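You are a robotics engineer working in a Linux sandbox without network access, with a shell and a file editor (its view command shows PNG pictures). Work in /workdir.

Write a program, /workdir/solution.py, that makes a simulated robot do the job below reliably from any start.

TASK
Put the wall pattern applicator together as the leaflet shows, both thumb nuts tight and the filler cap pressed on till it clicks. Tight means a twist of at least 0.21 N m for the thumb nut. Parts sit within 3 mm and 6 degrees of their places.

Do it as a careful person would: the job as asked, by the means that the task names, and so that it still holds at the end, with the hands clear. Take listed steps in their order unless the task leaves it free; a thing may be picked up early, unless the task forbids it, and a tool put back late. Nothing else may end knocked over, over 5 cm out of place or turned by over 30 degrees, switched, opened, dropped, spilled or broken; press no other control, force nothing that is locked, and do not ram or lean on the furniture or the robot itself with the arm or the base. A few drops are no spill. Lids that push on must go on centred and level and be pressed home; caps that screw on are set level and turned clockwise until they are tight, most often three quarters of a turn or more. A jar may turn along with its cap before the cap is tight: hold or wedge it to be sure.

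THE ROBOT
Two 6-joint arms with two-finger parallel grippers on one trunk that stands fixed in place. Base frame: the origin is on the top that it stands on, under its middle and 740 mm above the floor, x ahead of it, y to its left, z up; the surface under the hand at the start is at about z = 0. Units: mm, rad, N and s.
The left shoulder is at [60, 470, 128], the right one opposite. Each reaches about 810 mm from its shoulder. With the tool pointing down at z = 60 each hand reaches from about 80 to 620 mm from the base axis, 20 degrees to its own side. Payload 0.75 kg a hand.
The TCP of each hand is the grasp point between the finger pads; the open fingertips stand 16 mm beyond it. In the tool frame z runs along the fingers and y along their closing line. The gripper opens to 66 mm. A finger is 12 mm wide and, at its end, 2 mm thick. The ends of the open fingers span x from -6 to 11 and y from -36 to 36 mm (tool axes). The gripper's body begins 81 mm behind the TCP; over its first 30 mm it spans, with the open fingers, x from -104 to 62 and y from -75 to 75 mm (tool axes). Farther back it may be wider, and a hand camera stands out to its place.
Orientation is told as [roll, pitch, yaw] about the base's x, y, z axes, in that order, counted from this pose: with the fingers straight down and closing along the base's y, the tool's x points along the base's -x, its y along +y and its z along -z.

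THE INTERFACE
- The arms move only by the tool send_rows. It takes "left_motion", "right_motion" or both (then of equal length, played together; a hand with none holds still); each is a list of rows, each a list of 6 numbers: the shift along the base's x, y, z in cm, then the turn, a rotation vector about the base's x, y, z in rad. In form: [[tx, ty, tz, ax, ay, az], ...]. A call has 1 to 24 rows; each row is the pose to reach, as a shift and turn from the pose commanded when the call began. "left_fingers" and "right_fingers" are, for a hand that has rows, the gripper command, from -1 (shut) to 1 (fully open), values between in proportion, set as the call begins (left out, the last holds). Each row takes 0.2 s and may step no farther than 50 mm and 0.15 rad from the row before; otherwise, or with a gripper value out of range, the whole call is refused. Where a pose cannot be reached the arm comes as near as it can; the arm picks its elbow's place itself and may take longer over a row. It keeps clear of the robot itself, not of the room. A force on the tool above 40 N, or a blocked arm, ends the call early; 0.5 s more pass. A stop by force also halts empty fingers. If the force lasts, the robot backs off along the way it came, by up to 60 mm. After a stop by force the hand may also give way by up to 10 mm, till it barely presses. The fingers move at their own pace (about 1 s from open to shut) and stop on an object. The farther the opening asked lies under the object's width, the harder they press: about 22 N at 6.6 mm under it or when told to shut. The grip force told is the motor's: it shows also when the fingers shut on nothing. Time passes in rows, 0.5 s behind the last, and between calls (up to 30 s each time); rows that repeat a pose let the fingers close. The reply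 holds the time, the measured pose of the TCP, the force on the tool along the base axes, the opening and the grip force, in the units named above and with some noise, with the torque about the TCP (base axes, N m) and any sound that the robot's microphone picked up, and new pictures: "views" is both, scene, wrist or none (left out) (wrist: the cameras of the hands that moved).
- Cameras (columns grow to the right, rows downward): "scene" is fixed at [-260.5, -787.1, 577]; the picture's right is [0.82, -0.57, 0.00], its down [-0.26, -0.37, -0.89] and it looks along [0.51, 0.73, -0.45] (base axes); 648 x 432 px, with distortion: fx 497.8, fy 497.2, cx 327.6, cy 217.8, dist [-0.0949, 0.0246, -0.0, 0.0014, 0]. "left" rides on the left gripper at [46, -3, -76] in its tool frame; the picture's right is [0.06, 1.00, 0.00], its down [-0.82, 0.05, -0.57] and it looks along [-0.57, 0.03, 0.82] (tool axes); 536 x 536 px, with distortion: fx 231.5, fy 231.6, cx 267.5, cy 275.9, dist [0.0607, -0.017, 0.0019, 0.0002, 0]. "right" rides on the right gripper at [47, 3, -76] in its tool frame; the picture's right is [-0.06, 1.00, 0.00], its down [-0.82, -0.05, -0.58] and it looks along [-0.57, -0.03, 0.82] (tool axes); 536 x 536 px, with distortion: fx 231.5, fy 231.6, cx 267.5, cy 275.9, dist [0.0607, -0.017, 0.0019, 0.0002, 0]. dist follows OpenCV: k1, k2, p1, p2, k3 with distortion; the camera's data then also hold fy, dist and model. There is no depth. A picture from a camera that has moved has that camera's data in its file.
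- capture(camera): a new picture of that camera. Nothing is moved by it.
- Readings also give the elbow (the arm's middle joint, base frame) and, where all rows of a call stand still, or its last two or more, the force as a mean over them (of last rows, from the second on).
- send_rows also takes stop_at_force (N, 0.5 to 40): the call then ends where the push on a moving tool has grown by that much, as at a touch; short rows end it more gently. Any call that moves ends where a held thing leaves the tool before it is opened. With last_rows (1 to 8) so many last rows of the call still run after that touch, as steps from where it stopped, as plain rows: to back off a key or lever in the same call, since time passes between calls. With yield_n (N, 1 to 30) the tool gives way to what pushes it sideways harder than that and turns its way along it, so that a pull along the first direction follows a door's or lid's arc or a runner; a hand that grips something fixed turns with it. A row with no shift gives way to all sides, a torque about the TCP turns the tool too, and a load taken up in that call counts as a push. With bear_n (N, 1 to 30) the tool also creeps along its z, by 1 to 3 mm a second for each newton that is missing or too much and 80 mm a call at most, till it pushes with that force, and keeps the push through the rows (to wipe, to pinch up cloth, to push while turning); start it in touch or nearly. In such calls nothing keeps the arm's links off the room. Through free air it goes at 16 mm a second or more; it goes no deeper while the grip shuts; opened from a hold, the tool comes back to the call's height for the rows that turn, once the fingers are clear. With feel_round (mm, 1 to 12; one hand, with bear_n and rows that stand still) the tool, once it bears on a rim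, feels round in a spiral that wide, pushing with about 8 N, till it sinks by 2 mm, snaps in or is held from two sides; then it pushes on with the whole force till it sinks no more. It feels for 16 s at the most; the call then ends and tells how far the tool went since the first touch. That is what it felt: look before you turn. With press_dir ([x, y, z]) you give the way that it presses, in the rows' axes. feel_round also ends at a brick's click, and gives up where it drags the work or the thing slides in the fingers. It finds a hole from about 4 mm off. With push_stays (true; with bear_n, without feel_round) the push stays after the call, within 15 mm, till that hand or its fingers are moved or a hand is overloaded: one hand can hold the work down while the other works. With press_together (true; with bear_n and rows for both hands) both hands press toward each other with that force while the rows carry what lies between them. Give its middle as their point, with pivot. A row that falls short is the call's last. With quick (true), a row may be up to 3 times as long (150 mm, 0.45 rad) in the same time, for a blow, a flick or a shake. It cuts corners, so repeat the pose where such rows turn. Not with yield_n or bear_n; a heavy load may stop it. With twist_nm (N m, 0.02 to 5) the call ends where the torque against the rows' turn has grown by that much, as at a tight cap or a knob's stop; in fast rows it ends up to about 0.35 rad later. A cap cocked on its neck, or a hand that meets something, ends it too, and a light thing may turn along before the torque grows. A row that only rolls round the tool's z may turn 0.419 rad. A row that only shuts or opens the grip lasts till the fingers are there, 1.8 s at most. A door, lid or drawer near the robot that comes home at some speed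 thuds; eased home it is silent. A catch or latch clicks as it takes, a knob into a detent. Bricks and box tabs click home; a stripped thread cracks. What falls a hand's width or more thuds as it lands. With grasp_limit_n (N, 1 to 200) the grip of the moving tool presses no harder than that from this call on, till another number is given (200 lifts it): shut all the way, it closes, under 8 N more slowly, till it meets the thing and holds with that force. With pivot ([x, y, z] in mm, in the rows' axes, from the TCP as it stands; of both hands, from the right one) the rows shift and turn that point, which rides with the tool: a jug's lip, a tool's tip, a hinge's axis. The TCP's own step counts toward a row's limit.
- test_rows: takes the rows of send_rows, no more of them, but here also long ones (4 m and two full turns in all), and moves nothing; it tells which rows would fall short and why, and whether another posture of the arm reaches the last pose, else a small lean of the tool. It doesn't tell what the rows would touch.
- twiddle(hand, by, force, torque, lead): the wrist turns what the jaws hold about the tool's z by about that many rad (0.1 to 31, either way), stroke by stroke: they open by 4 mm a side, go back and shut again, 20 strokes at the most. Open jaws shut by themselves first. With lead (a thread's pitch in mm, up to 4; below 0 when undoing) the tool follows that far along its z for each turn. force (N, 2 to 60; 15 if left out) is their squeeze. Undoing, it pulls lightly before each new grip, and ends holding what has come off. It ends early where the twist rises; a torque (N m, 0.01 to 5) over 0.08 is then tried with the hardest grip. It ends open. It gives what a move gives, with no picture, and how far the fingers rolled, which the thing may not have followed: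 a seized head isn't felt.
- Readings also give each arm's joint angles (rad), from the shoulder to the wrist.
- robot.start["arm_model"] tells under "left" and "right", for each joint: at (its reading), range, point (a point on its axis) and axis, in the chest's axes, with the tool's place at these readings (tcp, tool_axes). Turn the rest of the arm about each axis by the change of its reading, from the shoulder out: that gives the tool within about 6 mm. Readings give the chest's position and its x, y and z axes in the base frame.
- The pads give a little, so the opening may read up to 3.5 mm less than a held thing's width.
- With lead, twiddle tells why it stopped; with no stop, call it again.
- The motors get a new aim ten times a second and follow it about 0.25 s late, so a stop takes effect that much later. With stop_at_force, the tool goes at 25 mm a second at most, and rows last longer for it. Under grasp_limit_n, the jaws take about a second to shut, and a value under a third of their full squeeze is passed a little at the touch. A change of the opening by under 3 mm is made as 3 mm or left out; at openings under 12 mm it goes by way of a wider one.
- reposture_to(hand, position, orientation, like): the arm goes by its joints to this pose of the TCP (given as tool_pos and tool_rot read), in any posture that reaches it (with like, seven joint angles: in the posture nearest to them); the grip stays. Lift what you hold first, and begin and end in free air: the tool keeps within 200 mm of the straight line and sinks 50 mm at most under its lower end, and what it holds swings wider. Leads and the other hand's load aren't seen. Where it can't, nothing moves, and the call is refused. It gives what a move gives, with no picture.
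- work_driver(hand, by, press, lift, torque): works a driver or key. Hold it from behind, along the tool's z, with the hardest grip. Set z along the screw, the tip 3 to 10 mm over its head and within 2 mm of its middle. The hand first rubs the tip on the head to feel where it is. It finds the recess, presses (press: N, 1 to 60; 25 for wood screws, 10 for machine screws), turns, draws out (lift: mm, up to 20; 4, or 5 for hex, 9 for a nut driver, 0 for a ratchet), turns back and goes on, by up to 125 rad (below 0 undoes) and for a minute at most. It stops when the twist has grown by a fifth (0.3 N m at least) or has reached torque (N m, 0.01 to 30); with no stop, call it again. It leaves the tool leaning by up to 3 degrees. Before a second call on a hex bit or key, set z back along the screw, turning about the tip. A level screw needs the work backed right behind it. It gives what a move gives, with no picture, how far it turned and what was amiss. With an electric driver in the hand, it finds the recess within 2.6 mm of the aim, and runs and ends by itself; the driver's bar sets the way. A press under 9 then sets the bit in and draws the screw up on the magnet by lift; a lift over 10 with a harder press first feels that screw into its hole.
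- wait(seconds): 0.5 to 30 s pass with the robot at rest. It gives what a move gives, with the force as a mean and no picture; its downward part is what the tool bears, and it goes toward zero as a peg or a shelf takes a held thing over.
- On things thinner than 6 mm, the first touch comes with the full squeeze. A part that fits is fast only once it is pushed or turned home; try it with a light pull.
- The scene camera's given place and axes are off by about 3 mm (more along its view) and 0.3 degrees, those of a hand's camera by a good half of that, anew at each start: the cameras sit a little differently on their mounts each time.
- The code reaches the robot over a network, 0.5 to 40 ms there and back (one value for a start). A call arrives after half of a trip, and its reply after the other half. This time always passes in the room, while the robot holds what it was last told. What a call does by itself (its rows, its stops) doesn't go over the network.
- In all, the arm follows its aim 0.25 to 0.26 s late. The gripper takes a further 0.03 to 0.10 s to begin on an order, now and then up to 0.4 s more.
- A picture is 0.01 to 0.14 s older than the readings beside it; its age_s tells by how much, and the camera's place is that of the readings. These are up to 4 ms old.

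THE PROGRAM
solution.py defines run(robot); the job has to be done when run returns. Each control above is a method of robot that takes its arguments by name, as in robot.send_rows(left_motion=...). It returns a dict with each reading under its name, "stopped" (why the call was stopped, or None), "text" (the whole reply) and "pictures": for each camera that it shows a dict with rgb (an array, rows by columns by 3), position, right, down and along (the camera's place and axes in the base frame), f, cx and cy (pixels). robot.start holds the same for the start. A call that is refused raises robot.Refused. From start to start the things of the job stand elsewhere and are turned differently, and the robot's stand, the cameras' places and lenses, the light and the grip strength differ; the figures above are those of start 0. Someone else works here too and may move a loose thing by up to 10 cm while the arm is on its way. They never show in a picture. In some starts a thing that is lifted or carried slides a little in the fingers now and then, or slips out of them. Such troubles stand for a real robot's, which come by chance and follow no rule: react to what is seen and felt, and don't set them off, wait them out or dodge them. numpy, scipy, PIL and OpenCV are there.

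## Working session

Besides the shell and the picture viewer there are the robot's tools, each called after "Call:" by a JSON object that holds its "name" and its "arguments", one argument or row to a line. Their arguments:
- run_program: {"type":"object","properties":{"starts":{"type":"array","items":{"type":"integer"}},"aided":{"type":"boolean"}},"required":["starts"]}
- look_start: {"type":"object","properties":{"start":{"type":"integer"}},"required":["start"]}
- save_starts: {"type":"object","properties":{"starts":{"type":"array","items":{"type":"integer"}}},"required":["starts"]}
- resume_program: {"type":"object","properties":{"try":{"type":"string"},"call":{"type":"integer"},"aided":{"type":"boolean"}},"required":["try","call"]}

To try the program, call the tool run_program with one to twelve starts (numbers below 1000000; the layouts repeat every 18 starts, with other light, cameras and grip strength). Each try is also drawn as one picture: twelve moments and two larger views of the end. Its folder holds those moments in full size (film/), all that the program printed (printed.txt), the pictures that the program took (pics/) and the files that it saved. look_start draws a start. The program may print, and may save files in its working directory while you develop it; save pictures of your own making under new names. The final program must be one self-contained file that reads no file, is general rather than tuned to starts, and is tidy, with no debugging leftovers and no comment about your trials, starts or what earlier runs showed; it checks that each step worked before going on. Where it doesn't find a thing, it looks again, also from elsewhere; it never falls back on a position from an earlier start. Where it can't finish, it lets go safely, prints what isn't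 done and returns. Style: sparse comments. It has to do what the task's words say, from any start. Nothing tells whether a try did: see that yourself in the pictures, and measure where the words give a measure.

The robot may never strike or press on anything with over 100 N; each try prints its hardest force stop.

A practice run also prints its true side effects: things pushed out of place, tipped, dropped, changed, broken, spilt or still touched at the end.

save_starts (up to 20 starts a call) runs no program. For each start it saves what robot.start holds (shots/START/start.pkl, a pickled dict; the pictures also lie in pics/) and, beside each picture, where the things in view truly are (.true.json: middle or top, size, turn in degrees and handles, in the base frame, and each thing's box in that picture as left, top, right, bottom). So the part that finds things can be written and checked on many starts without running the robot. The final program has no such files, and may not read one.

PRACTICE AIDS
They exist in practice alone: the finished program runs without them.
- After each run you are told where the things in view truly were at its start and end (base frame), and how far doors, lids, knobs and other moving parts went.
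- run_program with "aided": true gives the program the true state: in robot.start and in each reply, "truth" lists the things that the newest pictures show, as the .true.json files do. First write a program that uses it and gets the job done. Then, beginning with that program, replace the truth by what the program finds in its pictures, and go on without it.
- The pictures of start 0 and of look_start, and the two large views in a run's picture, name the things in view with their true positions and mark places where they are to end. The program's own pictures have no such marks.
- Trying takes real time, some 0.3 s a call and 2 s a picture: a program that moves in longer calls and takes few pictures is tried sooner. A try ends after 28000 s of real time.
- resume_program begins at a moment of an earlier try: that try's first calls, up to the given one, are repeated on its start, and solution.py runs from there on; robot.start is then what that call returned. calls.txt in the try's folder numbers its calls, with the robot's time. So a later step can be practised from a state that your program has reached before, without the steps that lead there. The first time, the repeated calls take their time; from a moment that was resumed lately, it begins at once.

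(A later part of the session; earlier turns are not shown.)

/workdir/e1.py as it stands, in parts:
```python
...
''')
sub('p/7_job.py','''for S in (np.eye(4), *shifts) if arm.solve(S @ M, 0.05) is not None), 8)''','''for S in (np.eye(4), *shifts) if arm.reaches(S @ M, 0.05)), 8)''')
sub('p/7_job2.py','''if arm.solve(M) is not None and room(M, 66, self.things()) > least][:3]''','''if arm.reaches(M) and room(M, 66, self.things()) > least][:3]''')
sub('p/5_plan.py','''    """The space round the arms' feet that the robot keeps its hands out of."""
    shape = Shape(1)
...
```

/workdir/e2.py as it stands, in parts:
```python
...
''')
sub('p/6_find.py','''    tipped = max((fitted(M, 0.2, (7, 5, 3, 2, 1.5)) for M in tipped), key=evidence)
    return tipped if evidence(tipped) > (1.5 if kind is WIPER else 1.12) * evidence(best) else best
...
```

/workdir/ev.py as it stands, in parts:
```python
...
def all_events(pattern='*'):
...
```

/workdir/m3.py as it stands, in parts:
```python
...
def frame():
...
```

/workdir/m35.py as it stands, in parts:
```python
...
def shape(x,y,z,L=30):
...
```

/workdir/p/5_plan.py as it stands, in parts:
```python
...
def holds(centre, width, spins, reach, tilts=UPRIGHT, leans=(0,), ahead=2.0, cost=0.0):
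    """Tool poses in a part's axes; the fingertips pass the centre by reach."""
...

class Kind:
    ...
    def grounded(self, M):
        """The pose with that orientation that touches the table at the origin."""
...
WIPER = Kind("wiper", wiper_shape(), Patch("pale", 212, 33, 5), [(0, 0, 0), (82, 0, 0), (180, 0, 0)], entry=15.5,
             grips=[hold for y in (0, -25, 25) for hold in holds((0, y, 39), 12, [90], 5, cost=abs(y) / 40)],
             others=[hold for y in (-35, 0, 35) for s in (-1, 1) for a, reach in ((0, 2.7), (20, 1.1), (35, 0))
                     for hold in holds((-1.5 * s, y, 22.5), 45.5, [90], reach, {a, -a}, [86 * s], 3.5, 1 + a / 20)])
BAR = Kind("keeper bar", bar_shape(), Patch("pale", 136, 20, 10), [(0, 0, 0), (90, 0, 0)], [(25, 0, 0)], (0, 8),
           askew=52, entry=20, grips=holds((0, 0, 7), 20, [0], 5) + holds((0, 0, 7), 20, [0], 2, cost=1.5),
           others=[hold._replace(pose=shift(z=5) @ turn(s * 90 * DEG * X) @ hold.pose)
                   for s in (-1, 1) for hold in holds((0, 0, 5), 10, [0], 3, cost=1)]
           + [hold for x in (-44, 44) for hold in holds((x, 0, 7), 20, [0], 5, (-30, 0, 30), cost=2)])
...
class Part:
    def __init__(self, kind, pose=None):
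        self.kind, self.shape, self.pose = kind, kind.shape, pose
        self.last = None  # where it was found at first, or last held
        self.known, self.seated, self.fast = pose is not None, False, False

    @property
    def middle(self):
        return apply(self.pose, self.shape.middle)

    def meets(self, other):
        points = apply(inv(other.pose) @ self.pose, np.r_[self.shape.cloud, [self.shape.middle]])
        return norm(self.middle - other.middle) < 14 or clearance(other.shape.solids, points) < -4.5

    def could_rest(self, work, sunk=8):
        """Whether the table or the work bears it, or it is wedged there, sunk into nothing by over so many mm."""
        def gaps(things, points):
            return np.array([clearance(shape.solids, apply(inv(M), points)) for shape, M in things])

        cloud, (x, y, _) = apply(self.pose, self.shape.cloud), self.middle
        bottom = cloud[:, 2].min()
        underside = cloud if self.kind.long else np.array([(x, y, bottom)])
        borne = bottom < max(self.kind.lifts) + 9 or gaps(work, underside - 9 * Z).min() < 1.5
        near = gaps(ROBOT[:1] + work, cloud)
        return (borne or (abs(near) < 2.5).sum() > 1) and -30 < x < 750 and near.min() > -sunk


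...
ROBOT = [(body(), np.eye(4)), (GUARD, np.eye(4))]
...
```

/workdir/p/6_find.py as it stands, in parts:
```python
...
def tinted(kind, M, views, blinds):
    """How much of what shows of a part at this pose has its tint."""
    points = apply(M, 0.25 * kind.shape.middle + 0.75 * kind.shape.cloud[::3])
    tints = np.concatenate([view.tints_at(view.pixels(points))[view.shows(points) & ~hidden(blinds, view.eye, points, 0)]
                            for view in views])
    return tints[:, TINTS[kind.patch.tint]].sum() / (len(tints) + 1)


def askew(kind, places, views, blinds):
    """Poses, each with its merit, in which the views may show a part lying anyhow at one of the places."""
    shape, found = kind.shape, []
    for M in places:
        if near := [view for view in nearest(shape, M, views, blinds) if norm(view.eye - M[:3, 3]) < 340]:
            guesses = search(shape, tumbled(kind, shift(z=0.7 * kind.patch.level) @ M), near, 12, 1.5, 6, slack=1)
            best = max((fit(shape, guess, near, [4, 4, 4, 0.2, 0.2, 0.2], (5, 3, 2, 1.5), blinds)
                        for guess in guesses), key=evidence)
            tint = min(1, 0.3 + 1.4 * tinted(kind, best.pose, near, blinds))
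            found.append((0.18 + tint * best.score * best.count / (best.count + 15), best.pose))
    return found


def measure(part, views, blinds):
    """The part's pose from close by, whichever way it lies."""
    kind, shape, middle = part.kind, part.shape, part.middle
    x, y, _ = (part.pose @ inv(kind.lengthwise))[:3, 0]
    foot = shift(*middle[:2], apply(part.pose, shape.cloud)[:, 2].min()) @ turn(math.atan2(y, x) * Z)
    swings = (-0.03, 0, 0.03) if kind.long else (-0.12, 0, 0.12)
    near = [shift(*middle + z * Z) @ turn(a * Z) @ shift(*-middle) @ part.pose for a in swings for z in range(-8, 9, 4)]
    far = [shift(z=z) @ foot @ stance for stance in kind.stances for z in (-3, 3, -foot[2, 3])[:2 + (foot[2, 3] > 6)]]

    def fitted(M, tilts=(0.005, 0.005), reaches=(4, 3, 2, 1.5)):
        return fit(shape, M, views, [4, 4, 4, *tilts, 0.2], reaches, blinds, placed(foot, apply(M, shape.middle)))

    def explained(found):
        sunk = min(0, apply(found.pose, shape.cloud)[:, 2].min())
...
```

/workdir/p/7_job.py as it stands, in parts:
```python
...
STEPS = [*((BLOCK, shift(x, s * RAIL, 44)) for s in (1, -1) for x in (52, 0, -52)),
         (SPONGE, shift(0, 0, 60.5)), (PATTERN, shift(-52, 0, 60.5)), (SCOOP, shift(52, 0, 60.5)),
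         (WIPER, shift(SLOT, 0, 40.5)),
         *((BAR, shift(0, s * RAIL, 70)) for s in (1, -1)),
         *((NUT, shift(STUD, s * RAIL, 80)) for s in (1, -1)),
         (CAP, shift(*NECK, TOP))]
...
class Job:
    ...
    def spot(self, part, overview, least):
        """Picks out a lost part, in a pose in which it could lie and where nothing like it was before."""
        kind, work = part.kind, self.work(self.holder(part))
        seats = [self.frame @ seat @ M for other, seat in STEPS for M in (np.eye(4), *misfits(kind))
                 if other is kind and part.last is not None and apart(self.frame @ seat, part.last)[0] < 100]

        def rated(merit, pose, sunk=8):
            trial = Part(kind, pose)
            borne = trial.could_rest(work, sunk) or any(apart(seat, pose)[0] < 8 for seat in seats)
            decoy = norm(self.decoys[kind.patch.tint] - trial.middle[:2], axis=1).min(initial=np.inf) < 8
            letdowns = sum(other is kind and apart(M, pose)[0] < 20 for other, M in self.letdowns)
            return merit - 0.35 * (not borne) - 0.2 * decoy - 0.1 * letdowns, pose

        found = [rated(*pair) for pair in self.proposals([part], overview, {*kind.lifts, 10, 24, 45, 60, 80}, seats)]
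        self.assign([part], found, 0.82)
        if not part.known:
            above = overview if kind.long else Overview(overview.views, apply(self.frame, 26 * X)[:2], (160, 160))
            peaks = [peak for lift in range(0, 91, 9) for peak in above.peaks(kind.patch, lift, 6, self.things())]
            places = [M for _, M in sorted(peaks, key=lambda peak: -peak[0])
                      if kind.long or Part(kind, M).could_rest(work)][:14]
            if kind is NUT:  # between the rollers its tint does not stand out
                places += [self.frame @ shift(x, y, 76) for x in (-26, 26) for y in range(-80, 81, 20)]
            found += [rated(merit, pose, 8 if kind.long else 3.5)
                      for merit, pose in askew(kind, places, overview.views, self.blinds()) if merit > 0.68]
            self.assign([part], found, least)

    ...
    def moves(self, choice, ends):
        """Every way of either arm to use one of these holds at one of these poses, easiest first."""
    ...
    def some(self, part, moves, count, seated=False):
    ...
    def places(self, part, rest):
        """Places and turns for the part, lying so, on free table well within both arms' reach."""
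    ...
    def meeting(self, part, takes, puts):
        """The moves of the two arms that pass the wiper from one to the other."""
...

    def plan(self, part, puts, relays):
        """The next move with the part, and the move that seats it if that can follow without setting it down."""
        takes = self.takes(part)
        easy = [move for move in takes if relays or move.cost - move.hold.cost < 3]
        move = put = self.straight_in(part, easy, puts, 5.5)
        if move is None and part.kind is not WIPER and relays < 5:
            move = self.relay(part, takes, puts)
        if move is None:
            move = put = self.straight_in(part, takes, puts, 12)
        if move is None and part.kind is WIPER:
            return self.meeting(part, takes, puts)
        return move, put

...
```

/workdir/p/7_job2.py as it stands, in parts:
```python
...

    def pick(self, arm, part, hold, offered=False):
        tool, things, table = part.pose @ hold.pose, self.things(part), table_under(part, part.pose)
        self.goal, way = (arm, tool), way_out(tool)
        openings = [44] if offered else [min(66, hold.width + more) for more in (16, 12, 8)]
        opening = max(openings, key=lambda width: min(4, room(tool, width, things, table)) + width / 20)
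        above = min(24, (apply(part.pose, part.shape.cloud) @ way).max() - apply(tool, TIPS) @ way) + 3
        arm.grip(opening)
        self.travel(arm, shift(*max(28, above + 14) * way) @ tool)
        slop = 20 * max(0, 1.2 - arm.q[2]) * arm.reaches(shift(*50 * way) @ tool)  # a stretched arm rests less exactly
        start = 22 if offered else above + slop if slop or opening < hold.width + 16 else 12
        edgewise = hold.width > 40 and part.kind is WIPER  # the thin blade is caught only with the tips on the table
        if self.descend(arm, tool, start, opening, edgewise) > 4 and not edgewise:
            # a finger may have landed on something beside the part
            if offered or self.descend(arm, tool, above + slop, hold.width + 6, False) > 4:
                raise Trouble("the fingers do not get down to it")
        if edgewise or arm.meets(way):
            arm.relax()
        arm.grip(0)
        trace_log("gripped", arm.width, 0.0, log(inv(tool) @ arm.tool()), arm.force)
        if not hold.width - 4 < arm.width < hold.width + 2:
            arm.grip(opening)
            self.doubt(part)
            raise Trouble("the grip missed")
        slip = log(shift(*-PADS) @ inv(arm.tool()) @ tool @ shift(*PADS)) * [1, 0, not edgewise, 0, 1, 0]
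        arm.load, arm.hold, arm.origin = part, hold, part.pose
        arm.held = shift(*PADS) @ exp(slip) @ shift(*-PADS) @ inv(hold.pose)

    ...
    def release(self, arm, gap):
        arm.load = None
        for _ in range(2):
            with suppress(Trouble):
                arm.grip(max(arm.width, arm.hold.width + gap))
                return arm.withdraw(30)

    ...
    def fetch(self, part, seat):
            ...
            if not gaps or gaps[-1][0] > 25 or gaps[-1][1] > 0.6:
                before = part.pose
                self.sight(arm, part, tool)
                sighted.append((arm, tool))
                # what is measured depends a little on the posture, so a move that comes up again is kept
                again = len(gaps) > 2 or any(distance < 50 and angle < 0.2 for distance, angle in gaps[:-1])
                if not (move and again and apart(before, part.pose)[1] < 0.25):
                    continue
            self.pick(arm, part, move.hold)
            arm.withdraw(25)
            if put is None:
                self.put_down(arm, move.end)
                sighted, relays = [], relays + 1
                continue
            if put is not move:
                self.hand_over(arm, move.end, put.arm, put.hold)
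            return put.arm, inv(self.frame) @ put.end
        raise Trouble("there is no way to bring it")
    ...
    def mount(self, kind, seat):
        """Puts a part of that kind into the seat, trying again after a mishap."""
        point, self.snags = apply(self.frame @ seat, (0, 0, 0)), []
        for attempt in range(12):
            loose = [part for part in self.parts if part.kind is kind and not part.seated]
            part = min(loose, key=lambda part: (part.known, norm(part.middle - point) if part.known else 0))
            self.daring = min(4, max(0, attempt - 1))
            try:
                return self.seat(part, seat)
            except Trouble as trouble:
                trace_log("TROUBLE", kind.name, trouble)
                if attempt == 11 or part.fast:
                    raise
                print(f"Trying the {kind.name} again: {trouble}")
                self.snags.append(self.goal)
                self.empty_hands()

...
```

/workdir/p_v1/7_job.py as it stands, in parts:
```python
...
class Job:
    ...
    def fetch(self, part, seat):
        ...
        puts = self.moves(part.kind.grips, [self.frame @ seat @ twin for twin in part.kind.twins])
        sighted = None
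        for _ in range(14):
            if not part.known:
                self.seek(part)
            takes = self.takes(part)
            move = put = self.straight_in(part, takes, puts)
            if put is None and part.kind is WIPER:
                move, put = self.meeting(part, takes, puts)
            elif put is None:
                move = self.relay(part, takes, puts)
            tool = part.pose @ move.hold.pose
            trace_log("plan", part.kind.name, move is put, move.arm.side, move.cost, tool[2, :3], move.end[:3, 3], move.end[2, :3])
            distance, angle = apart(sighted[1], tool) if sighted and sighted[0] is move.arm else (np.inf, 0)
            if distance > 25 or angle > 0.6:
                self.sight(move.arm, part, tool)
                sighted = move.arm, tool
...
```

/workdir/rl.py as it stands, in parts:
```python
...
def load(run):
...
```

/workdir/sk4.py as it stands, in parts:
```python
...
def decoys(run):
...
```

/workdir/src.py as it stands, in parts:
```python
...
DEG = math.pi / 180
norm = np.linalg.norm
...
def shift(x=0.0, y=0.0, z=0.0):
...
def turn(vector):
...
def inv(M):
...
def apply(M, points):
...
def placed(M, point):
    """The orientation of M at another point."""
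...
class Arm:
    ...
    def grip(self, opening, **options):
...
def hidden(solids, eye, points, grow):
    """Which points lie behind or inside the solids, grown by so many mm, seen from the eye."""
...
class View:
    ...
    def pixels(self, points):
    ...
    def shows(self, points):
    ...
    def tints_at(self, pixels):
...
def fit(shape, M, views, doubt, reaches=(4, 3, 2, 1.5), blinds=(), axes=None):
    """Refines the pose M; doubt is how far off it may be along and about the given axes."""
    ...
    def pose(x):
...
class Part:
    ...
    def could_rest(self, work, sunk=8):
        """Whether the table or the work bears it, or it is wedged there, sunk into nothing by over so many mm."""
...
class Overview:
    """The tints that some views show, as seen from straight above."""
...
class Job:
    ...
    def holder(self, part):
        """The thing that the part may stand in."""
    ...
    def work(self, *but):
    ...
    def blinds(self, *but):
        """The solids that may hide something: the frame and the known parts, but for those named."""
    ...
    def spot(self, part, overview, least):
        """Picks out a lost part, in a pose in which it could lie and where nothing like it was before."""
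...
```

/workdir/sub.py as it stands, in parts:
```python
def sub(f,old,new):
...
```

```bash
cd /workdir; cp -r p p_v7; cat dev4.py; cat dev1.py; sed -n '/^def search/,/^def best_fit/p' p/2_view.py; sed -n '/^def best_fit/,$p' p/2_view.py | head -12; cat me.py me2.py
```

```text
# test harness: takes up the flat wiper with several holds, then seats it from a tilted hold
def main(robot):
    job = Job(robot); job.prepare(); wiper = job.parts[9]; trace_log('STEP', 9, 'wiper')
    for tilt in 0, 20, 35, 0:
        try:
            if not wiper.known: job.seek(wiper)
            takes = job.some(wiper, [m for m in job.takes(wiper) if m.hold.width > 40 and abs(m.hold.cost - 1 - tilt / 20) < .01], 1)
            trace_log('TEST', tilt, [(m.arm.side, m.cost, m.hold.pose[1, 3]) for m in takes])
            for m in takes:
                job.sight(m.arm, wiper, wiper.pose @ m.hold.pose)
                job.pick(m.arm, wiper, m.hold); m.arm.withdraw(45)
                job.put_down(m.arm, m.arm.origin)
        except Trouble as e: trace_log('TROUBLE', e); job.empty_hands()
    if int(abs(job.frame[0, 3]) * 1000) % 3: WIPER.holds = [h for h in WIPER.holds if h.width < 40 or h.cost > 1.5]
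    try: job.mount(*STEPS[9])
    except Trouble as e: print('FAILED', e); trace_log('FAILED', e); job.empty_hands()
LIMIT[0] = 900
run = logged(main)
def main(robot):
    job = Job(robot); job.prepare()
    for kind, seat in STEPS:
        try: job.mount(kind, seat)
        except Trouble as e: print('FAILED', kind.name, e); trace_log('FAILED', kind.name, e); job.empty_hands()
    for arm in job.arms: job.park(arm)
run = logged(main)
def search(shape, guesses, views, reach, step, best=3, slack=0):
    """Slides each guess over the table and returns the poses whose edges fit best; views may differ by slack steps."""
    span = np.arange(-reach, reach + 0.01, step)
    moves = np.stack(np.meshgrid(span, span), -1).reshape(-1, 2)
    found = []
    for M in guesses:
        total, count = np.zeros(len(moves)), 10
        for view in views:
            points, pixels, normals = trace(view, shape, M)
            pick = np.flatnonzero(view.sample(view.free, pixels))
            pick = pick[::1 + len(pick) // 120]
            world, pixels = apply(M, points[pick]), pixels[pick]
            way = np.round(np.arctan2(normals[pick, 1], normals[pick, 0]) * 8 / math.pi).astype(int) % 8
            drift = np.stack([view.pixels(world + e) - pixels for e in (X, Y)], 1)
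            at = (pixels[:, None] + moves @ drift + 0.5).astype(int).clip(0, view.size - 1)
            merit = view.contrast[way[:, None], at[..., 1], at[..., 0]].sum(0).astype(np.float32)
            near = cv2.dilate(merit.reshape(len(span), -1), np.ones((2 * slack + 1,) * 2)).ravel()
            total += 0.8 * near + 0.2 * merit
            count += len(pick)
        found.append((total.max() / count, shift(*moves[total.argmax()]) @ M))
    return [M for _, M in sorted(found, key=lambda f: -f[0])[:best]]


def best_fit(shape, guesses, views, doubt, **options):
def best_fit(shape, guesses, views, doubt, **options):
    return max((fit(shape, M, views, doubt, **options) for M in guesses),
               key=lambda f: f.score * f.count / (f.count + 10))
"""sight events of odd-lying parts -> v/sight_<run>.pkl"""
from rp import *
import sys,glob,re
for d in sorted(glob.glob(sys.argv[1])):
    run=os.path.basename(d)
    if not os.path.exists(d+'/log.pkl'): continue
    calls,(LOG,S)=load(run);step=0;E=[];prev=0
    L=[l for l in open(d+'/log.txt').read().split('\n') if l[:1].isdigit()]
    for i,l in enumerate(L):
        w=l.split();n=int(w[0])
        if w[1]=='STEP': step=int(w[2])
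        if w[1]=='plan': prev=n
        if w[1]=='pick':
            e=[x for x in LOG if x[0]==n and x[1]=='pick'][0];delta=np.array(re.search(r'\[(.*)\]',l)[1].split(),float)/[1,1,1,57.3,57.3,57.3]
            prior=e[7]@inv(exp(delta));k={x.name:x for x in KINDS.values()}[e[2]];ns=[j for j in range(prev+1,n+1) if calls[j][0]=='capture']
            T=[t for j in ns for t in calls[j][2].get('truth',[]) if KINDS.get(t['name']) is k]
            t=min(T,key=lambda t:norm(t['centre']-apply(prior,k.shape.middle)),default=None)
            dist=norm(t['centre']-apply(prior,k.shape.middle)) if t else 99
            tr=t if dist<35 else None
            odd=tr is None or (tr['centre'][2]>20 and k not in (*ROLLERS,WIPER)) or (k in ROLLERS and abs(tr['centre'][2]-40)>3) or (k is WIPER and tr['centre'][2]>32) or (k not in ROLLERS and k is not WIPER and tr['tilt']>10)
            if odd: E.append(dict(run=run,n=n,step=step,ns=ns,prior=prior,kind=k.name,truth=tr,line=l,pose=e[7]))
    need=set(k for e in E for k in e['ns'])
    light=[(c[0],c[1] if c[0]=='capture' else {},{k:v for k,v in c[2].items() if k!='truth' and(k!='pictures' or i in need or i==0)}) for i,c in enumerate(calls)]
    for c in light:
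        for p in (c[2].get('pictures') or {}).values(): p['rgb']=cv2.imencode('.png',p['rgb'])[1]
    if E: pickle.dump((E,light,S),open(f'v/sight_{run}.pkl','wb'))
    print(run[4:],len(E),sum(e['truth'] is not None for e in E),end='; ',flush=True)
from sk2 import *
import glob,sys
KN={x.name:x for x in KINDS.values()}
def sights(pattern):
    for f in sorted(glob.glob(f'v/sight_{pattern}.pkl')):
        E,calls,S=load_events(f)
        for e in E:
            job,part=setup(e,calls,S);part.pose=e['prior'];part.known=True
            if part.kind.name!=e['kind']: continue
            yield e,e['truth'],job,part,views_at(job,calls,e['ns'])
def judge(job,part,V):
    blinds=job.blinds(part);found=measure(part,V,blinds)
    sc=[fit(part.shape,found.pose,[v],[.7]*3+[.01]*3,(3,2,1.5),blinds).score for v in V]
    return found,sc,tinted(part.kind,found.pose,V,blinds)
if __name__=='__main__':
    for e,t,job,part,V in sights(sys.argv[1]):
        k=part.kind;f,sc,ti=judge(job,part,V);m=apply(f.pose,k.shape.middle);tilt=math.acos(f.pose[2,2])/DEG
        acc=not(f.count<30 or k.patch.tint!="pale" and ti<.3 or min(sc)<.4 or np.mean(sc)<(.5 if k is NUT else .55))
        if t:
            good=norm(m-t['centre'])<(12 if m[2]<40 else 8) and (k in ROLLERS or abs(tilt-t['tilt'])<9 or k is BAR and abs(180-tilt-t['tilt'])<9)
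            tag='ok' if good and acc else 'REJECTED' if good else 'WRONG' if acc else 'lost'
        else: tag='FALSE' if acc else 'none'
        print(tag,e['run'][:3],e['run'][-4:],e['n'],k.name[:7],m.astype(int),'%.0f'%tilt,*([np.array(t['centre']).astype(int),t['tilt']] if t else []),np.array(sc),f.count,'t%.2f'%ti,flush=True)
```

```bash
cd /workdir; cat > ed.py <<'E'
from sub import sub
sub('p/5_plan.py','''    def meets(self, other):''','''    @property
    def foot(self):
        """Its place at the level of its lowest point, with x along it and z up."""
        x, y, _ = (self.pose @ inv(self.kind.lengthwise))[:3, 0]
        return shift(*self.middle[:2], apply(self.pose, self.shape.cloud)[:, 2].min()) @ turn(math.atan2(y, x) * Z)

    def crosswise(self):
        """Holds straight across a long part and down to its lowest edge, however it is rolled."""
        foot, found = inv(self.pose) @ self.foot, []
        cloud = apply(inv(foot), self.shape.cloud)
        for x in 0, -30, 30, -58, 58:
            low, high = np.percentile(cloud[abs(cloud[:, 0] - x) < 8], [0, 100], axis=0)
            found += holds((x, (low + high)[1] / 2, low[2]), (high - low)[1], [0], 0, (-25, 0, 25), (0,), 3.5, abs(x) / 40)
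        return [hold._replace(pose=foot @ hold.pose) for hold in found]

    def meets(self, other):''')
sub('p/5_plan.py','''        bottom = cloud[:, 2].min()
        underside = cloud if self.kind.long else np.array([(x, y, bottom)])
        borne = bottom < max(self.kind.lifts) + 9 or gaps(work, underside - 9 * Z).min() < 1.5
        near = gaps(ROBOT[:1] + work, cloud)
        return (borne or (abs(near) < 2.5).sum() > 1) and -30 < x < 750 and near.min() > -sunk''','''        along = apply(inv(self.foot), cloud)[:, 0]
        undersides = [cloud] if self.kind.long else [self.foot[None, :3, 3]]
        if self.kind in (WIPER, BAR):
            undersides = [cloud[along < 15], cloud[along > -15]]
        borne = all(points[:, 2].min() < max(self.kind.lifts) + 9 or gaps(work, points - 9 * Z).min() < 1.5
                    for points in undersides)
        near = gaps(ROBOT[:1] + work, cloud)
        return (borne or (abs(near) < 2.5).sum() > 1) and -30 < self.middle[0] < 750 and near.min() > -sunk''')
sub('p/5_plan.py','''        cloud, (x, y, _) = apply(self.pose, self.shape.cloud), self.middle
''','''        cloud = apply(self.pose, self.shape.cloud)
''')
sub('p/6_find.py','''    kind, shape, middle = part.kind, part.shape, part.middle
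    x, y, _ = (part.pose @ inv(kind.lengthwise))[:3, 0]
    foot = shift(*middle[:2], apply(part.pose, shape.cloud)[:, 2].min()) @ turn(math.atan2(y, x) * Z)
''','''    kind, shape, middle, foot = part.kind, part.shape, part.middle, part.foot
''')
sub('p/7_job.py','''    def plan(self, part, puts, relays):
        """The next move with the part, and the move that seats it if that can follow without setting it down."""
''','''    def snatch(self, part):
        """The move that takes the wiper anyhow to free table and leaves it there to fall flat."""
        rest = shift(z=4) @ part.kind.grounded(turn(0.4 * (part.pose[2, 2] < -0.9) * X) @ inv(part.foot) @ part.pose)
        ends = [M @ rest for M in self.places(part, rest)]
        for take in self.some(part, self.moves(part.crosswise(), [part.pose]), 4):
            for move in self.some(part, (move for move in self.moves([take.hold], ends) if move.arm is take.arm), 1):
                return move
        return None

    def plan(self, part, puts, relays):
        """The next move with the part, and the move that seats it if that can follow without setting it down."""
        leaning = part.kind is WIPER and abs(part.pose[2, 2]) > 0.33 and part.pose[2, 2] < 0.8
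        if leaning and relays < 2 and (move := self.snatch(part)):
            return move, None
''')
sub('p/7_job.py','''            return self.meeting(part, takes, puts)
        return move, put''','''            move, put = self.meeting(part, takes, puts)
            move = move or self.snatch(part)
        return move, put''')
sub('p/7_job2.py','''    def pick(self, arm, part, hold, offered=False):''','''    def pick(self, arm, part, hold, offered=False, anyhow=False):''')
sub('p/7_job2.py','''        edgewise = hold.width > 40 and part.kind is WIPER  # the thin blade is caught only with the tips on the table
''','''        # the thin blade is caught only with the tips on the table
        edgewise = anyhow or hold.width > 40 and part.kind is WIPER
''')
sub('p/7_job2.py','''        if not hold.width - 4 < arm.width < hold.width + 2:
''','''        if anyhow and arm.width > 1.5:
            hold = hold._replace(width=6)
        elif not hold.width - 4 < arm.width < hold.width + 2:
''')
sub('p/7_job2.py','''            self.pick(arm, part, move.hold)
''','''            self.pick(arm, part, move.hold, anyhow=put is None and part.kind is WIPER)
''')
sub('p/7_job2.py','''        arm.load = None
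        for _ in range(2):
            with suppress(Trouble):
                arm.grip(max(arm.width, arm.hold.width + gap))
''','''        arm.load, opening = None, max(arm.width, arm.hold.width) + gap
        for _ in range(2):
            with suppress(Trouble):
                arm.grip(opening)
''')
sub('p/7_job2.py','for attempt in range(12):','for attempt in range(16):')
sub('p/7_job2.py','attempt == 11','attempt == 15')
E
python3 ed.py; python3 build.py dev0.py dev1.py; python3 sk.py 'runs/043_start400*' 2>&1 | tail -3; python3 me.py 'runs/043_start400*' 2>&1 | tail -3; cat x9.py ev.py sk2.py; ls v/seek_* | wc -l; ls v/sight_* | wc -l
```

```text
043_start4006 13 1
043_start4007 15 15
043_start4008 2 2
start4000 5 4; start4001 6 6; start4002 19 5; start4003 2 2; start4004 2 2; start4005 4 4; start4006 27 0; start4007 9 2; start4008 0 0; from ev import *
import sys
for e,t,job,part,V,c in all_events(sys.argv[1]):
    k=part.kind;t0=time.time();T=np.array(t['centre'])
    job.spot(part,Overview(V[:3] if len(V)<18 else V[:-18] or V,c[:2],(240,240)),.68);g=''
    if not part.known and len(V)>=18: job.spot(part,Overview(V),.55);g='G'
    def ok(M): m=apply(M,k.shape.middle);return norm((m-T)[:2])<(25 if k.long else 15) and abs(m[2]-T[2])<12
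    good=[m for m,M in job.found if ok(M)];bad=[(round(m,2),apply(M,k.shape.middle).astype(int)) for m,M in job.found if not ok(M) and not any(map(Part(k,M).meets,job.known(part)))]
    print('ok  ' if part.known and ok(part.pose) else 'BAD ' if part.known else 'NONE',e['run'][:3],e['run'][-4:],e['n'],g,k.name[:7],T.astype(int),t['tilt'],'%.2f'%max(good,default=0),'%.2f'%bad[0][0] if bad else '',bad[0][1] if bad else '','%.0fs'%(time.time()-t0),flush=True)
"""distinct seek events with truth -> small pickles: python3 ev.py"""
from sk2 import *
from sk4 import decoys
import glob
def all_events(pattern='*'):
    for f in sorted(glob.glob(f'v/seek_{pattern}.pkl')):
        E,calls,S=load_events(f);seen=set()
        for e in E:
            if len(e['truth'])!=1: continue
            t=e['truth'][0];key=tuple(np.round(np.array(t['centre'])/15))
            if key in seen: continue
            seen.add(key);job,part=setup(e,calls,S)
            if not any(len(v) for v in job.decoys.values()): job.decoys=decoys(e['run'])
            V=views_at(job,calls,e['ns']);c=np.mean([v.ground([(268,150)],0)[0] for v in V[:3]],0);part.last=shift(*c)
            yield e,t,job,part,V,c
from sk import *
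def load_events(f):
    E,calls,S=pickle.load(open(f,'rb'))
    for c in calls:
        for p in (c[2].get('pictures') or {}).values(): p['rgb']=cv2.imdecode(p['rgb'],1)
    return E,calls,S
def overview(e,job,calls):
    V=views_at(job,calls,e['ns'])
    if len(V)>=18: return Overview(V[-18:]),None
    c=np.mean([v.ground([(268,150)],0)[0] for v in V],0)
    return Overview(V,c[:2],(240,240)),c
if __name__=='__main__':
  for f in sys.argv[1:]:
    E,calls,S=load_events(f);R=[]
    for e in E:
        job,part=setup(e,calls,S);kind=part.kind;o,c=overview(e,job,calls)
        loose=[p for p in job.parts if not p.seated];blinds=moved(FRAME.solids,job.frame)+job.blinds(*loose);rows=[]
        for lift in sorted({*kind.lifts,10,24,45,60,80}):
            for rank,(merit,M) in enumerate(o.peaks(kind.patch,lift,6,job.things())):
                score,pose=recognise(kind,[M@s for s in kind.stances],o.views,blinds)
                rows.append(dict(lift=lift,rank=rank,merit=merit,score=score,pose=pose))
        R.append(dict(e,rows=rows,centre=c,kind=kind.name))
    pickle.dump(R,open(f.replace('seek_','cand_'),'wb'));print(f,flush=True)
34
18
```

```bash
cd /workdir; (OMP_NUM_THREADS=1 python3 me2.py '043*' 2>&1 | grep -E "wiper|keeper|Trace|Error" > v/me_043.txt &  sed -e 's/^    k=part.kind;t0/    if part.kind not in (WIPER,BAR): continue\n    k=part.kind;t0/' x9.py > x9w.py; OMP_NUM_THREADS=1 timeout 550 python3 x9w.py '*' 2>&1 | tail -60; wait); cat v/me_043.txt
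```

```text
ok   029 t235 631  wiper [ 561 -295    5] 81 0.93 0.28 [ 747 -177    4] 6s
ok   029 t235 739  keeper  [152 142   5] 180 1.10 0.75 [373  59  88] 6s
ok   029 t239 403  wiper [ 461 -210   28] 4 0.78 0.32 [ 352 -355   14] 16s
ok   029 t240 1229  wiper [ 563 -170    5] 81 0.95 0.66 [ 569 -216    4] 8s
ok   029 t240 1303  wiper [354  31  71] 5 0.76 0.44 [529 141  92] 11s
ok   029 t242 669  keeper  [ 79 121   5] 0 1.01 0.57 [354 182  64] 6s
ok   029 t243 694  keeper  [  83 -144    5] 0 1.14 0.72 [ 299 -184   70] 6s
ok   032 t249 792  keeper  [189 -30   5] 0 1.10 0.44 [ 459 -186   28] 6s
ok   032 t249 844  keeper  [ 374 -427    5] 180 1.07 0.56 [ 622 -631    8] 7s
ok   032 t260 982  keeper  [131 -25   5] 0 1.06 0.64 [ 455 -227   32] 6s
ok   032 t261 505  keeper  [ 328 -230   13] 95 0.90 0.77 [ 298 -218   10] 7s
ok   032 t261 559  keeper  [ 240 -164   81] 59 1.00 0.47 [221  19  84] 11s
ok   042 3012 551 G wiper [349  46  57] 14 0.63 0.60 [404 646   4] 45s
BAD  043 4000 440  keeper  [218 -95  34] 154 0.47 0.87 [450 127  69] 6s
ok   043 4000 537  keeper  [ 349 -111    5] 180 1.10 0.33 [559  80  53] 5s
ok   043 4000 564  keeper  [315 -28  75] 180 1.07 0.79 [306 165  84] 5s
ok   043 4001 509  wiper [399  82  71] 5 0.77 0.52 [395  73  57] 16s
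ok   043 4001 572  keeper  [ 189 -124    5] 0 1.02 0.27 [12 53  9] 7s
ok   043 4002 596  wiper [ 413 -118   17] 120 0.92 0.68 [ 462 -118   17] 31s
BAD  043 4002 626  wiper [ 412 -114   18] 127 0.71 0.72 [ 434 -106    0] 39s
ok   043 4003 412  wiper [272 -73   5] 81 0.87 0.42 [268 -81  28] 6s
ok   043 4003 546  keeper  [267 181  91] 0 1.00 0.63 [278 236  75] 11s
ok   043 4005 499 G wiper [349 -79  58] 14 0.74 0.61 [346 -80  70] 44s
ok   043 4007 547  wiper [434 -12  18] 117 0.89 0.59 [434 -12   4] 29s
NONE 043 4007 581  wiper [431  -6  19] 131 0.17 0.56 [430 208  64] 12s
ok   043 4007 971  keeper  [141 -83   5] 180 1.00 0.47 [349 -29  29] 6s
ok   043 4008 483  keeper  [139  39   5] 0 1.04 0.92 [370 -89  68] 5s
none 043 4000 447 keeper  [452 111  74] 90 [0.29 0.58] 394.0 t0.02
ok 043 4000 466 keeper  [210 -94  33] 155 [218 -95  34] 154 [0.95 1.  ] 382.0 t0.97
ok 043 4000 484 keeper  [209 -93  36] 25 [218 -95  34] 154 [0.73 0.94] 330.0 t0.97
ok 043 4000 542 keeper  [ 341 -110    4] 0 [ 349 -111    5] 180 [0.77 0.99] 343.0 t0.97
WRONG 043 4000 571 keeper  [306 -27  76] 0 [315 -28  75] 180 [0.66 0.97] 292.0 t1.00
ok 043 4001 514 wiper [399  80  69] 5 [399  82  71] 5 [0.79 0.91] 258.0 t0.01
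ok 043 4001 610 keeper  [ 347 -336    6] 31 [ 347 -337    9] 30 [1.   0.91] 394.0 t0.26
ok 043 4001 628 keeper  [ 347 -336    7] 25 [ 347 -337    9] 30 [0.98 0.91] 332.0 t0.43
none 043 4002 748 wiper [264 649 -13] 88 [0.47 0.31] 434.0 t0.50
none 043 4002 804 wiper [310 649 -10] 81 [0.39 0.32] 377.0 t0.50
none 043 4002 862 wiper [432 631  10] 173 [0.52 0.39] 452.0 t0.09
none 043 4002 919 wiper [363 631   5] 174 [0.59 0.35] 443.0 t0.13
none 043 4002 974 wiper [263 649 -12] 86 [0.39 0.23] 389.0 t0.49
none 043 4002 1030 wiper [445 631 -14] 168 [0.27 0.34] 497.0 t0.06
none 043 4002 1088 wiper [403 652  10] 90 [0.3  0.35] 372.0 t0.08
none 043 4002 1145 wiper [359 652  11] 89 [0.3  0.35] 375.0 t0.09
FALSE 043 4002 1152 keeper  [ 93 121   4] 0 [0.67 0.95] 343.0 t0.95
FALSE 043 4002 1184 keeper  [  68 -208    4] 0 [0.76 1.  ] 343.0 t0.96
ok 043 4003 483 wiper [351 119  54] 13 [351 120  57] 13 [0.77 0.85] 286.0 t0.03
ok 043 4003 550 keeper  [267 181  91] 0 [267 181  91] 0 [0.76 0.99] 341.0 t1.00
ok 043 4005 504 wiper [344 -80  57] 13 [349 -79  58] 14 [0.69 0.71] 313.0 t0.00
FALSE 043 4006 899 wiper [ 463 -208   26] 1 [0.66 0.96] 208.0 t0.00
none 043 4006 935 keeper  [ 172 -122   -3] 0 [0.11 0.09] 324.0 t0.03
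FALSE 043 4006 954 keeper  [182 -26   5] 0 [0.75 0.97] 343.0 t1.00
none 043 4007 586 wiper [443 220  67] 148 [0.54 0.45] 450.0 t0.22
none 043 4007 602 wiper [439 230  51] 137 [0.57 0.52] 412.0 t0.09
none 043 4007 703 wiper [ 300 -353    6] 87 [0.15 0.15] 309.0 t0.02
none 043 4007 720 wiper [426 217   4] 87 [0.34 0.53] 337.0 t0.02
none 043 4007 776 wiper [ 318 -207   11] 94 [0.23 0.16] 270.0 t0.17
none 043 4007 832 wiper [ 550 -618   14] 170 [0.19 0.31] 413.0 t0.02
none 043 4007 897 wiper [447 219  59] 152 [0.44 0.52] 446.0 t0.23
ok 043 4007 978 keeper  [137 -81   7] 0 [141 -83   5] 180 [0.73 0.99] 329.0 t0.99
```

```bash
cd /workdir; cat > y2.py <<'E'
from ev import *
for pat,n in (('043*4000',440),('043*4002',626),('043*4007',581)):
  for e,t,job,part,V,c in all_events(pat):
    if e['n']!=n: continue
    k=part.kind;T=np.array(t['centre']);print(pat,n,len(V),T,t['tilt'],t.get('yaw'),job.frame[:3,3].round(),c.round())
    job.spot(part,Overview(V[:3],c[:2],(240,240)),.68)
    for m,M in sorted(job.found,key=lambda p:-p[0])[:40]:
        mid=apply(M,k.shape.middle)
        if m>.6 or norm((mid-T)[:2])<30: print('  %.2f'%m,mid.round(),M[2,:3].round(2),Part(k,M).could_rest(job.work(job.holder(part))),[round(fit(k.shape,M,[v],[.7]*3+[.01]*3,(3,2,1.5),job.blinds()).score,2) for v in V[:3]])
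E
OMP_NUM_THREADS=1 python3 y2.py 2>&1 | tail -50
```

```text
043*4000 440 3 [218. -95.  34.] 154 175.0 [308.  80.   0.] [227. -92.   0.]
  0.87 [450. 128.  70.] [ 0.  1. -0.] True [0, 0, 0]
  0.47 [207. -93.  29.] [-0.  0.  1.] True [np.float64(0.67), np.float64(0.29), np.float64(0.25)]
  0.45 [199. -88.  13.] [-0.  0.  1.] True [np.float64(0.15), np.float64(0.25), np.float64(0.5)]
  0.42 [199. -88.   9.] [-0.    0.42  0.91] True [np.float64(0.17), np.float64(0.24), np.float64(0.63)]
  0.41 [198. -87.  15.] [-0.  0.  1.] True [np.float64(0.16), np.float64(0.24), np.float64(0.49)]
  0.15 [227. -94.   5.] [-0. -0.  1.] False [np.float64(0.26), np.float64(0.59), np.float64(0.26)]
  0.14 [222. -97.  13.] [ 0. -0.  1.] False [np.float64(0.29), np.float64(0.55), np.float64(0.27)]
  0.12 [221. -96.  15.] [ 0. -0.  1.] False [np.float64(0.24), np.float64(0.52), np.float64(0.29)]
  0.10 [214. -95.  15.] [0. 0. 1.] False [np.float64(0.62), np.float64(0.33), np.float64(0.25)]
  0.02 [208. -82.  50.] [0. 0. 1.] False [np.float64(0.26), np.float64(0.61), np.float64(0.15)]
  -0.01 [ 211. -102.   33.] [-0.    0.42  0.91] False [np.float64(0.46), np.float64(0.25), np.float64(0.21)]
  -0.04 [ 220. -105.   69.] [-0.    0.42  0.91] False [np.float64(0.2), np.float64(0.07), np.float64(0.3)]
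  -0.08 [ 190. -102.   69.] [-0.    0.42  0.91] False [np.float64(0.13), np.float64(0.42), np.float64(0.03)]
043*4002 626 3 [ 412. -114.   18.] 127 -169.0 [262.  27.   0.] [ 377. -101.    0.]
  0.72 [ 435. -107.   -1.] [ 0.97  0.01 -0.26] True [0, 0, 0]
  0.71 [ 409. -117.   19.] [ 0.78  0.   -0.63] True [np.float64(0.86), np.float64(0.91), np.float64(0.73)]
  0.58 [ 409. -116.   15.] [ 0.82 -0.04 -0.56] True [np.float64(0.92), np.float64(0.47), np.float64(0.73)]
  0.57 [ 409. -116.   15.] [ 0.83 -0.04 -0.56] True [np.float64(0.92), np.float64(0.47), np.float64(0.73)]
  0.51 [ 409. -121.   29.] [ 0.99 -0.    0.13] True [np.float64(0.41), np.float64(0.25), np.float64(0.48)]
  0.32 [ 407. -101.    5.] [0.99 0.   0.14] False [np.float64(0.59), np.float64(0.27), np.float64(0.48)]
  0.26 [430. -97.   5.] [ 0.99 -0.    0.14] False [np.float64(0.42), np.float64(0.18), np.float64(0.46)]
  0.23 [ 404. -115.   65.] [ 0.99 -0.    0.14] True [np.float64(0.45), np.float64(0.28), np.float64(0.41)]
  0.18 [ 394. -115.    4.] [ 0.92 -0.05 -0.39] False [np.float64(0.69), np.float64(0.31), np.float64(0.6)]
  0.10 [ 413. -127.   50.] [0.99 0.   0.15] False [np.float64(0.36), np.float64(0.26), np.float64(0.5)]
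  0.04 [ 407. -108.   15.] [0.99 0.   0.14] False [np.float64(0.5), np.float64(0.4), np.float64(0.51)]
  -0.04 [ 407. -136.  103.] [ 0.01 -0.   -1.  ] False [np.float64(0.42), np.float64(0.17), np.float64(0.26)]
043*4007 581 3 [431.  -6.  19.] 131 -159.0 [264. 131.   0.] [403.  12.   0.]
  0.17 [439.  16.  22.] [-0.01 -0.   -1.  ] False [np.float64(0.37), np.float64(0.16), np.float64(0.6)]
  0.10 [431.  12.  23.] [-0.01 -0.   -1.  ] False [np.float64(0.42), np.float64(0.16), np.float64(0.49)]
  -0.04 [431.   7.  32.] [0.01 0.   1.  ] False [np.float64(0.17), np.float64(0.15), np.float64(0.34)]
  -0.05 [431.   6.  46.] [-0.  0.  1.] False [np.float64(0.34), np.float64(0.19), np.float64(0.24)]
```

```bash
cd /workdir; sed -n '/^TINTS/,/^def trace/p' p/2_view.py | head -120
```

```text
TINTS = {name: k for k, name in enumerate(["bare", "pale", *HUES])}


def camera_pose(picture):
    u, _, v = np.linalg.svd(np.array([picture["right"], picture["down"], picture["along"]]).T)
    M = shift(*picture["position"])
    M[:3, :3] = u @ v
    return M


class View:
    """A picture from a wrist camera."""

    def __init__(self, arm, picture):
        self.arm, self.q, self.width = arm, arm.q.copy(), arm.width
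        self.rgb = picture["rgb"]
        self.size = self.rgb.shape[0]
        self.lens = np.array([[picture["f"], 0, picture["cx"]], [0, picture["fy"], picture["cy"]], [0, 0, 1]])
        self.dist = np.array(picture["dist"], float)
        self.update()

    def update(self):
        self.tool = self.arm.tool(self.q)
        self.pose = self.tool @ self.arm.mount
        self.eye, self.back = self.pose[:3, 3], inv(self.pose)

    def pixels(self, points):
        points = apply(self.back, points)
        k1, k2, p1, p2 = self.dist[:4]
        x, y = (np.clip(points[..., i] / np.maximum(points[..., 2], 1e-3), -1.6, 1.6) for i in (0, 1))
        r = x * x + y * y
        k = 1 + r * (k1 + k2 * r)
        u = x * k + 2 * p1 * x * y + p2 * (r + 2 * x * x)
        v = y * k + p1 * (r + 2 * y * y) + 2 * p2 * x * y
        return np.stack([u, v], -1) * self.lens.diagonal()[:2] + self.lens[:2, 2]

    def ground(self, pixels, z):
        """Where the pixels' rays meet the level z."""
        flat = cv2.undistortPoints(np.array(pixels, float).reshape(-1, 1, 2), self.lens, self.dist)[:, 0]
        rays = np.c_[flat, np.ones(len(flat))] @ self.pose[:3, :3].T
        return self.eye + rays * ((z - self.eye[2]) / np.minimum(rays[:, 2], -1e-3))[:, None]

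    @property
    @lru_cache(8)
    def image(self):
        return cv2.GaussianBlur(self.rgb.astype(np.float32), (0, 0), 0.6)

    @cached_property
    def free(self):
        """Pixels that the fingers leave free."""
        mask = np.ones((self.size, self.size), np.uint8)
        t = np.linspace(0, 1, 7)[:, None, None, None]
        for corners in finger_corners(self.width):
            chords = (t * corners[:, None] + (1 - t) * corners).reshape(-1, 3)
            cv2.fillConvexPoly(mask, cv2.convexHull(self.pixels(apply(self.tool, chords)).astype(np.int32)), 0)
        mask[[0, -1]] = mask[:, [0, -1]] = mask[int(0.8 * self.size):] = 0
        return cv2.erode(mask, np.ones((7, 7))) > 0

    def sample(self, layer, pixels):
        at = (pixels + 0.5).astype(int).clip(0, self.size - 1)
        return layer[at[..., 1], at[..., 0]]

    def shows(self, points):
        return self.sample(self.free, self.pixels(points))

    @property
    @lru_cache(12)
    def contrast(self):
        """How well an edge of each of eight directions fits at each pixel."""
        image = cv2.GaussianBlur(self.image, (0, 0), 0.8)
        gx, gy = cv2.Sobel(image, -1, 1, 0) / 8, cv2.Sobel(image, -1, 0, 1) / 8
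        xx, xy, yy = (gx * gx).sum(2), (gx * gy).sum(2), (gy * gy).sum(2)
        slopes = [np.sqrt(np.abs(xx * c * c + 2 * xy * c * s + yy * s * s))
                  for c, s in ((math.cos(a), math.sin(a)) for a in np.arange(8) * math.pi / 8)]
        total = np.sqrt(xx + yy) + 8
        return np.array([100 * (slopes[k] - slopes[k - 4]) / total * self.free for k in range(8)], np.int8)

    @cached_property
    def tints(self):
        """For each pixel, a bit for each of TINTS that it has."""
        top, bottom = self.image.max(2), self.image.min(2)
        bare = (top - bottom < 0.25 * top) & (top > 60) & self.free
        table = np.median(self.image[bare if bare.sum() > 2000 else self.free], 0) + 1
        for spread in (161, 161), (61, 61):
            ratio = self.image / table
            top, bottom = ratio.max(2), ratio.min(2)
            bare = ((top - bottom < 0.12 * top) & (top > 0.7) & (top < 1.17) & self.free).astype(np.float32)[..., None]
            table = (cv2.blur(self.image * bare, spread) + 0.01 * table) / (cv2.blur(bare, spread)[..., None] + 0.01)
        hue, saturation, value = cv2.split(cv2.cvtColor((self.image / table).astype(np.float32), cv2.COLOR_RGB2HSV))
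        grey = (saturation < 0.22) & (value > 0.55)
        pale = grey & (value + 2.5 * saturation * (abs(hue - 50) < 25) > 1.17)
        pale |= grey & (table.max(2) > 215) & (abs(value - 1) > 0.06)  # on a glaring table, shade gives things away
        hues = [(saturation > least) & (value > 0.3) & ((hue - low) % 360 < span) for low, span, least in HUES.values()]
        return np.packbits(np.dstack([grey & ~pale, pale, *hues]), axis=-1)

    def tints_at(self, pixels):
        return np.unpackbits(self.sample(self.tints, pixels), axis=-1)


# ---------------------------------------------------------------- fitting shapes to pictures

def trace(view, shape, M, blinds=None):
```

```bash
cd /workdir; cat > ed.py <<'E'
from sub import sub
sub('p/6_find.py','''            tint = min(1, 0.3 + 1.4 * tinted(kind, best.pose, near, blinds))
''','''            tint = 0.85 if kind is WIPER else min(1, 0.3 + 1.4 * tinted(kind, best.pose, near, blinds))
''')
sub('p/6_find.py','''    tints = np.concatenate([view.tints_at(view.pixels(points))[view.shows(points) & ~hidden(blinds, view.eye, points, 0)]
                            for view in views])
''','''    shown = [points[view.shows(points) & ~hidden(blinds, view.eye, points, 0)] for view in views]
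    tints = np.concatenate([view.tints_at(view.pixels(some)) for view, some in zip(views, shown)])
''')
sub('p/7_job.py','''            found += [rated(merit, pose, 8 if kind.long else 3.5)''','''            earlier = [Part(kind, M) for other, M in self.letdowns[-3:] if other is kind]
            places += [placed(trial.foot, trial.middle - 0.7 * kind.patch.level * Z) for trial in earlier]
            found += [rated(merit, pose, 8 if kind.long else 3.5)''')
E
python3 ed.py; python3 build.py dev0.py dev1.py; sed -n '/^def setup/,$p' sk.py | head -30; cat > y3.py <<'E'
from ev import *
for pat,n,m in (('043*4002',626,601),('043*4007',581,554)):
  for e,t,job,part,V,c in all_events(pat):
    if e['n']!=n: continue
    calls,(LOG,S)=load(e['run']);M=[x for x in LOG if x[0]==m and x[1]=='pick'][0][7];job.letdowns=[(WIPER,M)]
    k=part.kind;T=np.array(t['centre']);print(pat,n,len(V),T,t['tilt'],t.get('yaw'),job.frame[:3,3].round(),c.round())
    job.spot(part,Overview(V[:3],c[:2],(240,240)),.68)
    for m,M in sorted(job.found,key=lambda p:-p[0])[:4]: print('  %.2f'%m,apply(M,k.shape.middle).round(),M[2,:3].round(2))
    if not part.known: continue
    puts = job.moves(part.kind.grips, [job.frame @ STEPS[9][1] @ twin for twin in part.kind.twins]);t0=time.time()
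    move,put=job.plan(part,puts,0);print('plan',time.time()-t0,put, move and (move.arm.side,move.cost,move.hold.width,(part.pose@move.hold.pose)[:3,2:].round(2).T,move.end[:3,3],move.end[2,:3]))
E
OMP_NUM_THREADS=1 python3 y3.py 2>&1 | tail -50
```

```text
def setup(e,calls,S):
    r=Replay(calls);r.start=calls[S[e['step']]['call']][2];job=restore(r,S[e['step']]);kind,seat=STEPS[e['step']]
    point=apply(job.frame@seat,(0,0,0));loose=[p for p in job.parts if p.kind is kind and not p.seated]
    part=min(loose,key=lambda p:(p.known,norm(p.middle-point) if p.known else 0));part.known=False
    return job,part
def truth(e,calls,job,part):
    T={}
    for k in range(e['ns'][0],e['ns'][-1]+1):
        for t in calls[k][2].get('truth',[]):
            if t['name']==NAME.get(part.kind.name,part.kind.name) and not any(p.kind is part.kind and norm((p.middle-t['centre'])[:2])<22 for p in job.known()): T[tuple(t['centre'])]=t
    return list(T.values())
if __name__=='__main__':
  for d in sorted(glob.glob(sys.argv[1])):
    run=os.path.basename(d)
    if not os.path.exists(d+'/log.pkl'): continue
    E,calls,S=events(run)
    for e in E:
        job,part=setup(e,calls,S);T=truth(e,calls,job,part);e['truth']=T
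    need=set(k for e in E for k in e['ns'])
    light=[(c[0],c[1] if c[0]=='capture' else {},{k:v for k,v in c[2].items() if k!='truth' and(k!='pictures' or i in need or i==0)}) for i,c in enumerate(calls)]
    for c in light:
        for p in (c[2].get('pictures') or {}).values(): p['rgb']=cv2.imencode('.png',p['rgb'])[1]
    if E: pickle.dump((E,light,S),open(f'v/seek_{run}.pkl','wb'))
    print(run,len(E),sum(len(e['truth'])==1 for e in E),flush=True)
043*4002 626 3 [ 412. -114.   18.] 127 -169.0 [262.  27.   0.] [ 377. -101.    0.]
  0.50 [ 409. -117.   19.] [ 0.78  0.   -0.63]
  0.41 [173. -56.  85.] [0.99 0.   0.14]
  0.41 [ 409. -121.   29.] [ 0.99 -0.    0.13]
  0.40 [161. -56.  22.] [0. 0. 1.]
043*4007 581 3 [431.  -6.  19.] 131 -159.0 [264. 131.   0.] [403.  12.   0.]
  0.45 [430. 208.  64.] [ 0.62 -0.02 -0.78]
  0.27 [254.  33.  65.] [ 0.99 -0.    0.14]
  0.27 [214.  38.  85.] [ 0.99 -0.01  0.14]
  0.21 [ 276. -243.   47.] [ 0.  0. -1.]
```

```bash
cd /workdir; cat > ed.py <<'E'
from sub import sub
sub('p/7_job.py','''            places += [placed(trial.foot, trial.middle - 0.7 * kind.patch.level * Z) for trial in earlier]
''','''            places += [placed(trial.foot @ turn(a * DEG * Z), trial.middle - 0.7 * kind.patch.level * Z)
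                       for trial in earlier for a in ((0, -9, 9) if kind.long else (0,))]
''')
sub('p/7_job.py','''            decoy = norm(self.decoys[kind.patch.tint] - trial.middle[:2], axis=1).min(initial=np.inf) < 8
''','''            spine = apply(trial.foot, np.outer(np.linspace(-0.4, 0.4, 7), kind.long * kind.patch.length * X))
            decoy = np.mean([(norm(self.decoys[kind.patch.tint] - point[:2], axis=1) < 8).any() for point in spine])
''')
E
python3 ed.py; python3 build.py dev0.py dev1.py; OMP_NUM_THREADS=1 python3 y3.py 2>&1 | tail -50
```

```text
043*4002 626 3 [ 412. -114.   18.] 127 -169.0 [262.  27.   0.] [ 377. -101.    0.]
  0.67 [ 409. -117.   19.] [ 0.78  0.   -0.63]
  0.56 [ 409. -116.   15.] [ 0.82 -0.04 -0.56]
  0.55 [ 409. -116.   15.] [ 0.83 -0.04 -0.56]
  0.41 [ 409. -121.   29.] [ 0.99 -0.    0.13]
043*4007 581 3 [431.  -6.  19.] 131 -159.0 [264. 131.   0.] [403.  12.   0.]
  0.58 [430.  -5.  17.] [ 0.71 -0.01 -0.7 ]
  0.42 [430. 208.  64.] [ 0.62 -0.02 -0.78]
  0.29 [200.  40.  85.] [ 0.99 -0.    0.14]
  0.24 [254.  33.  65.] [ 0.99 -0.    0.14]
```

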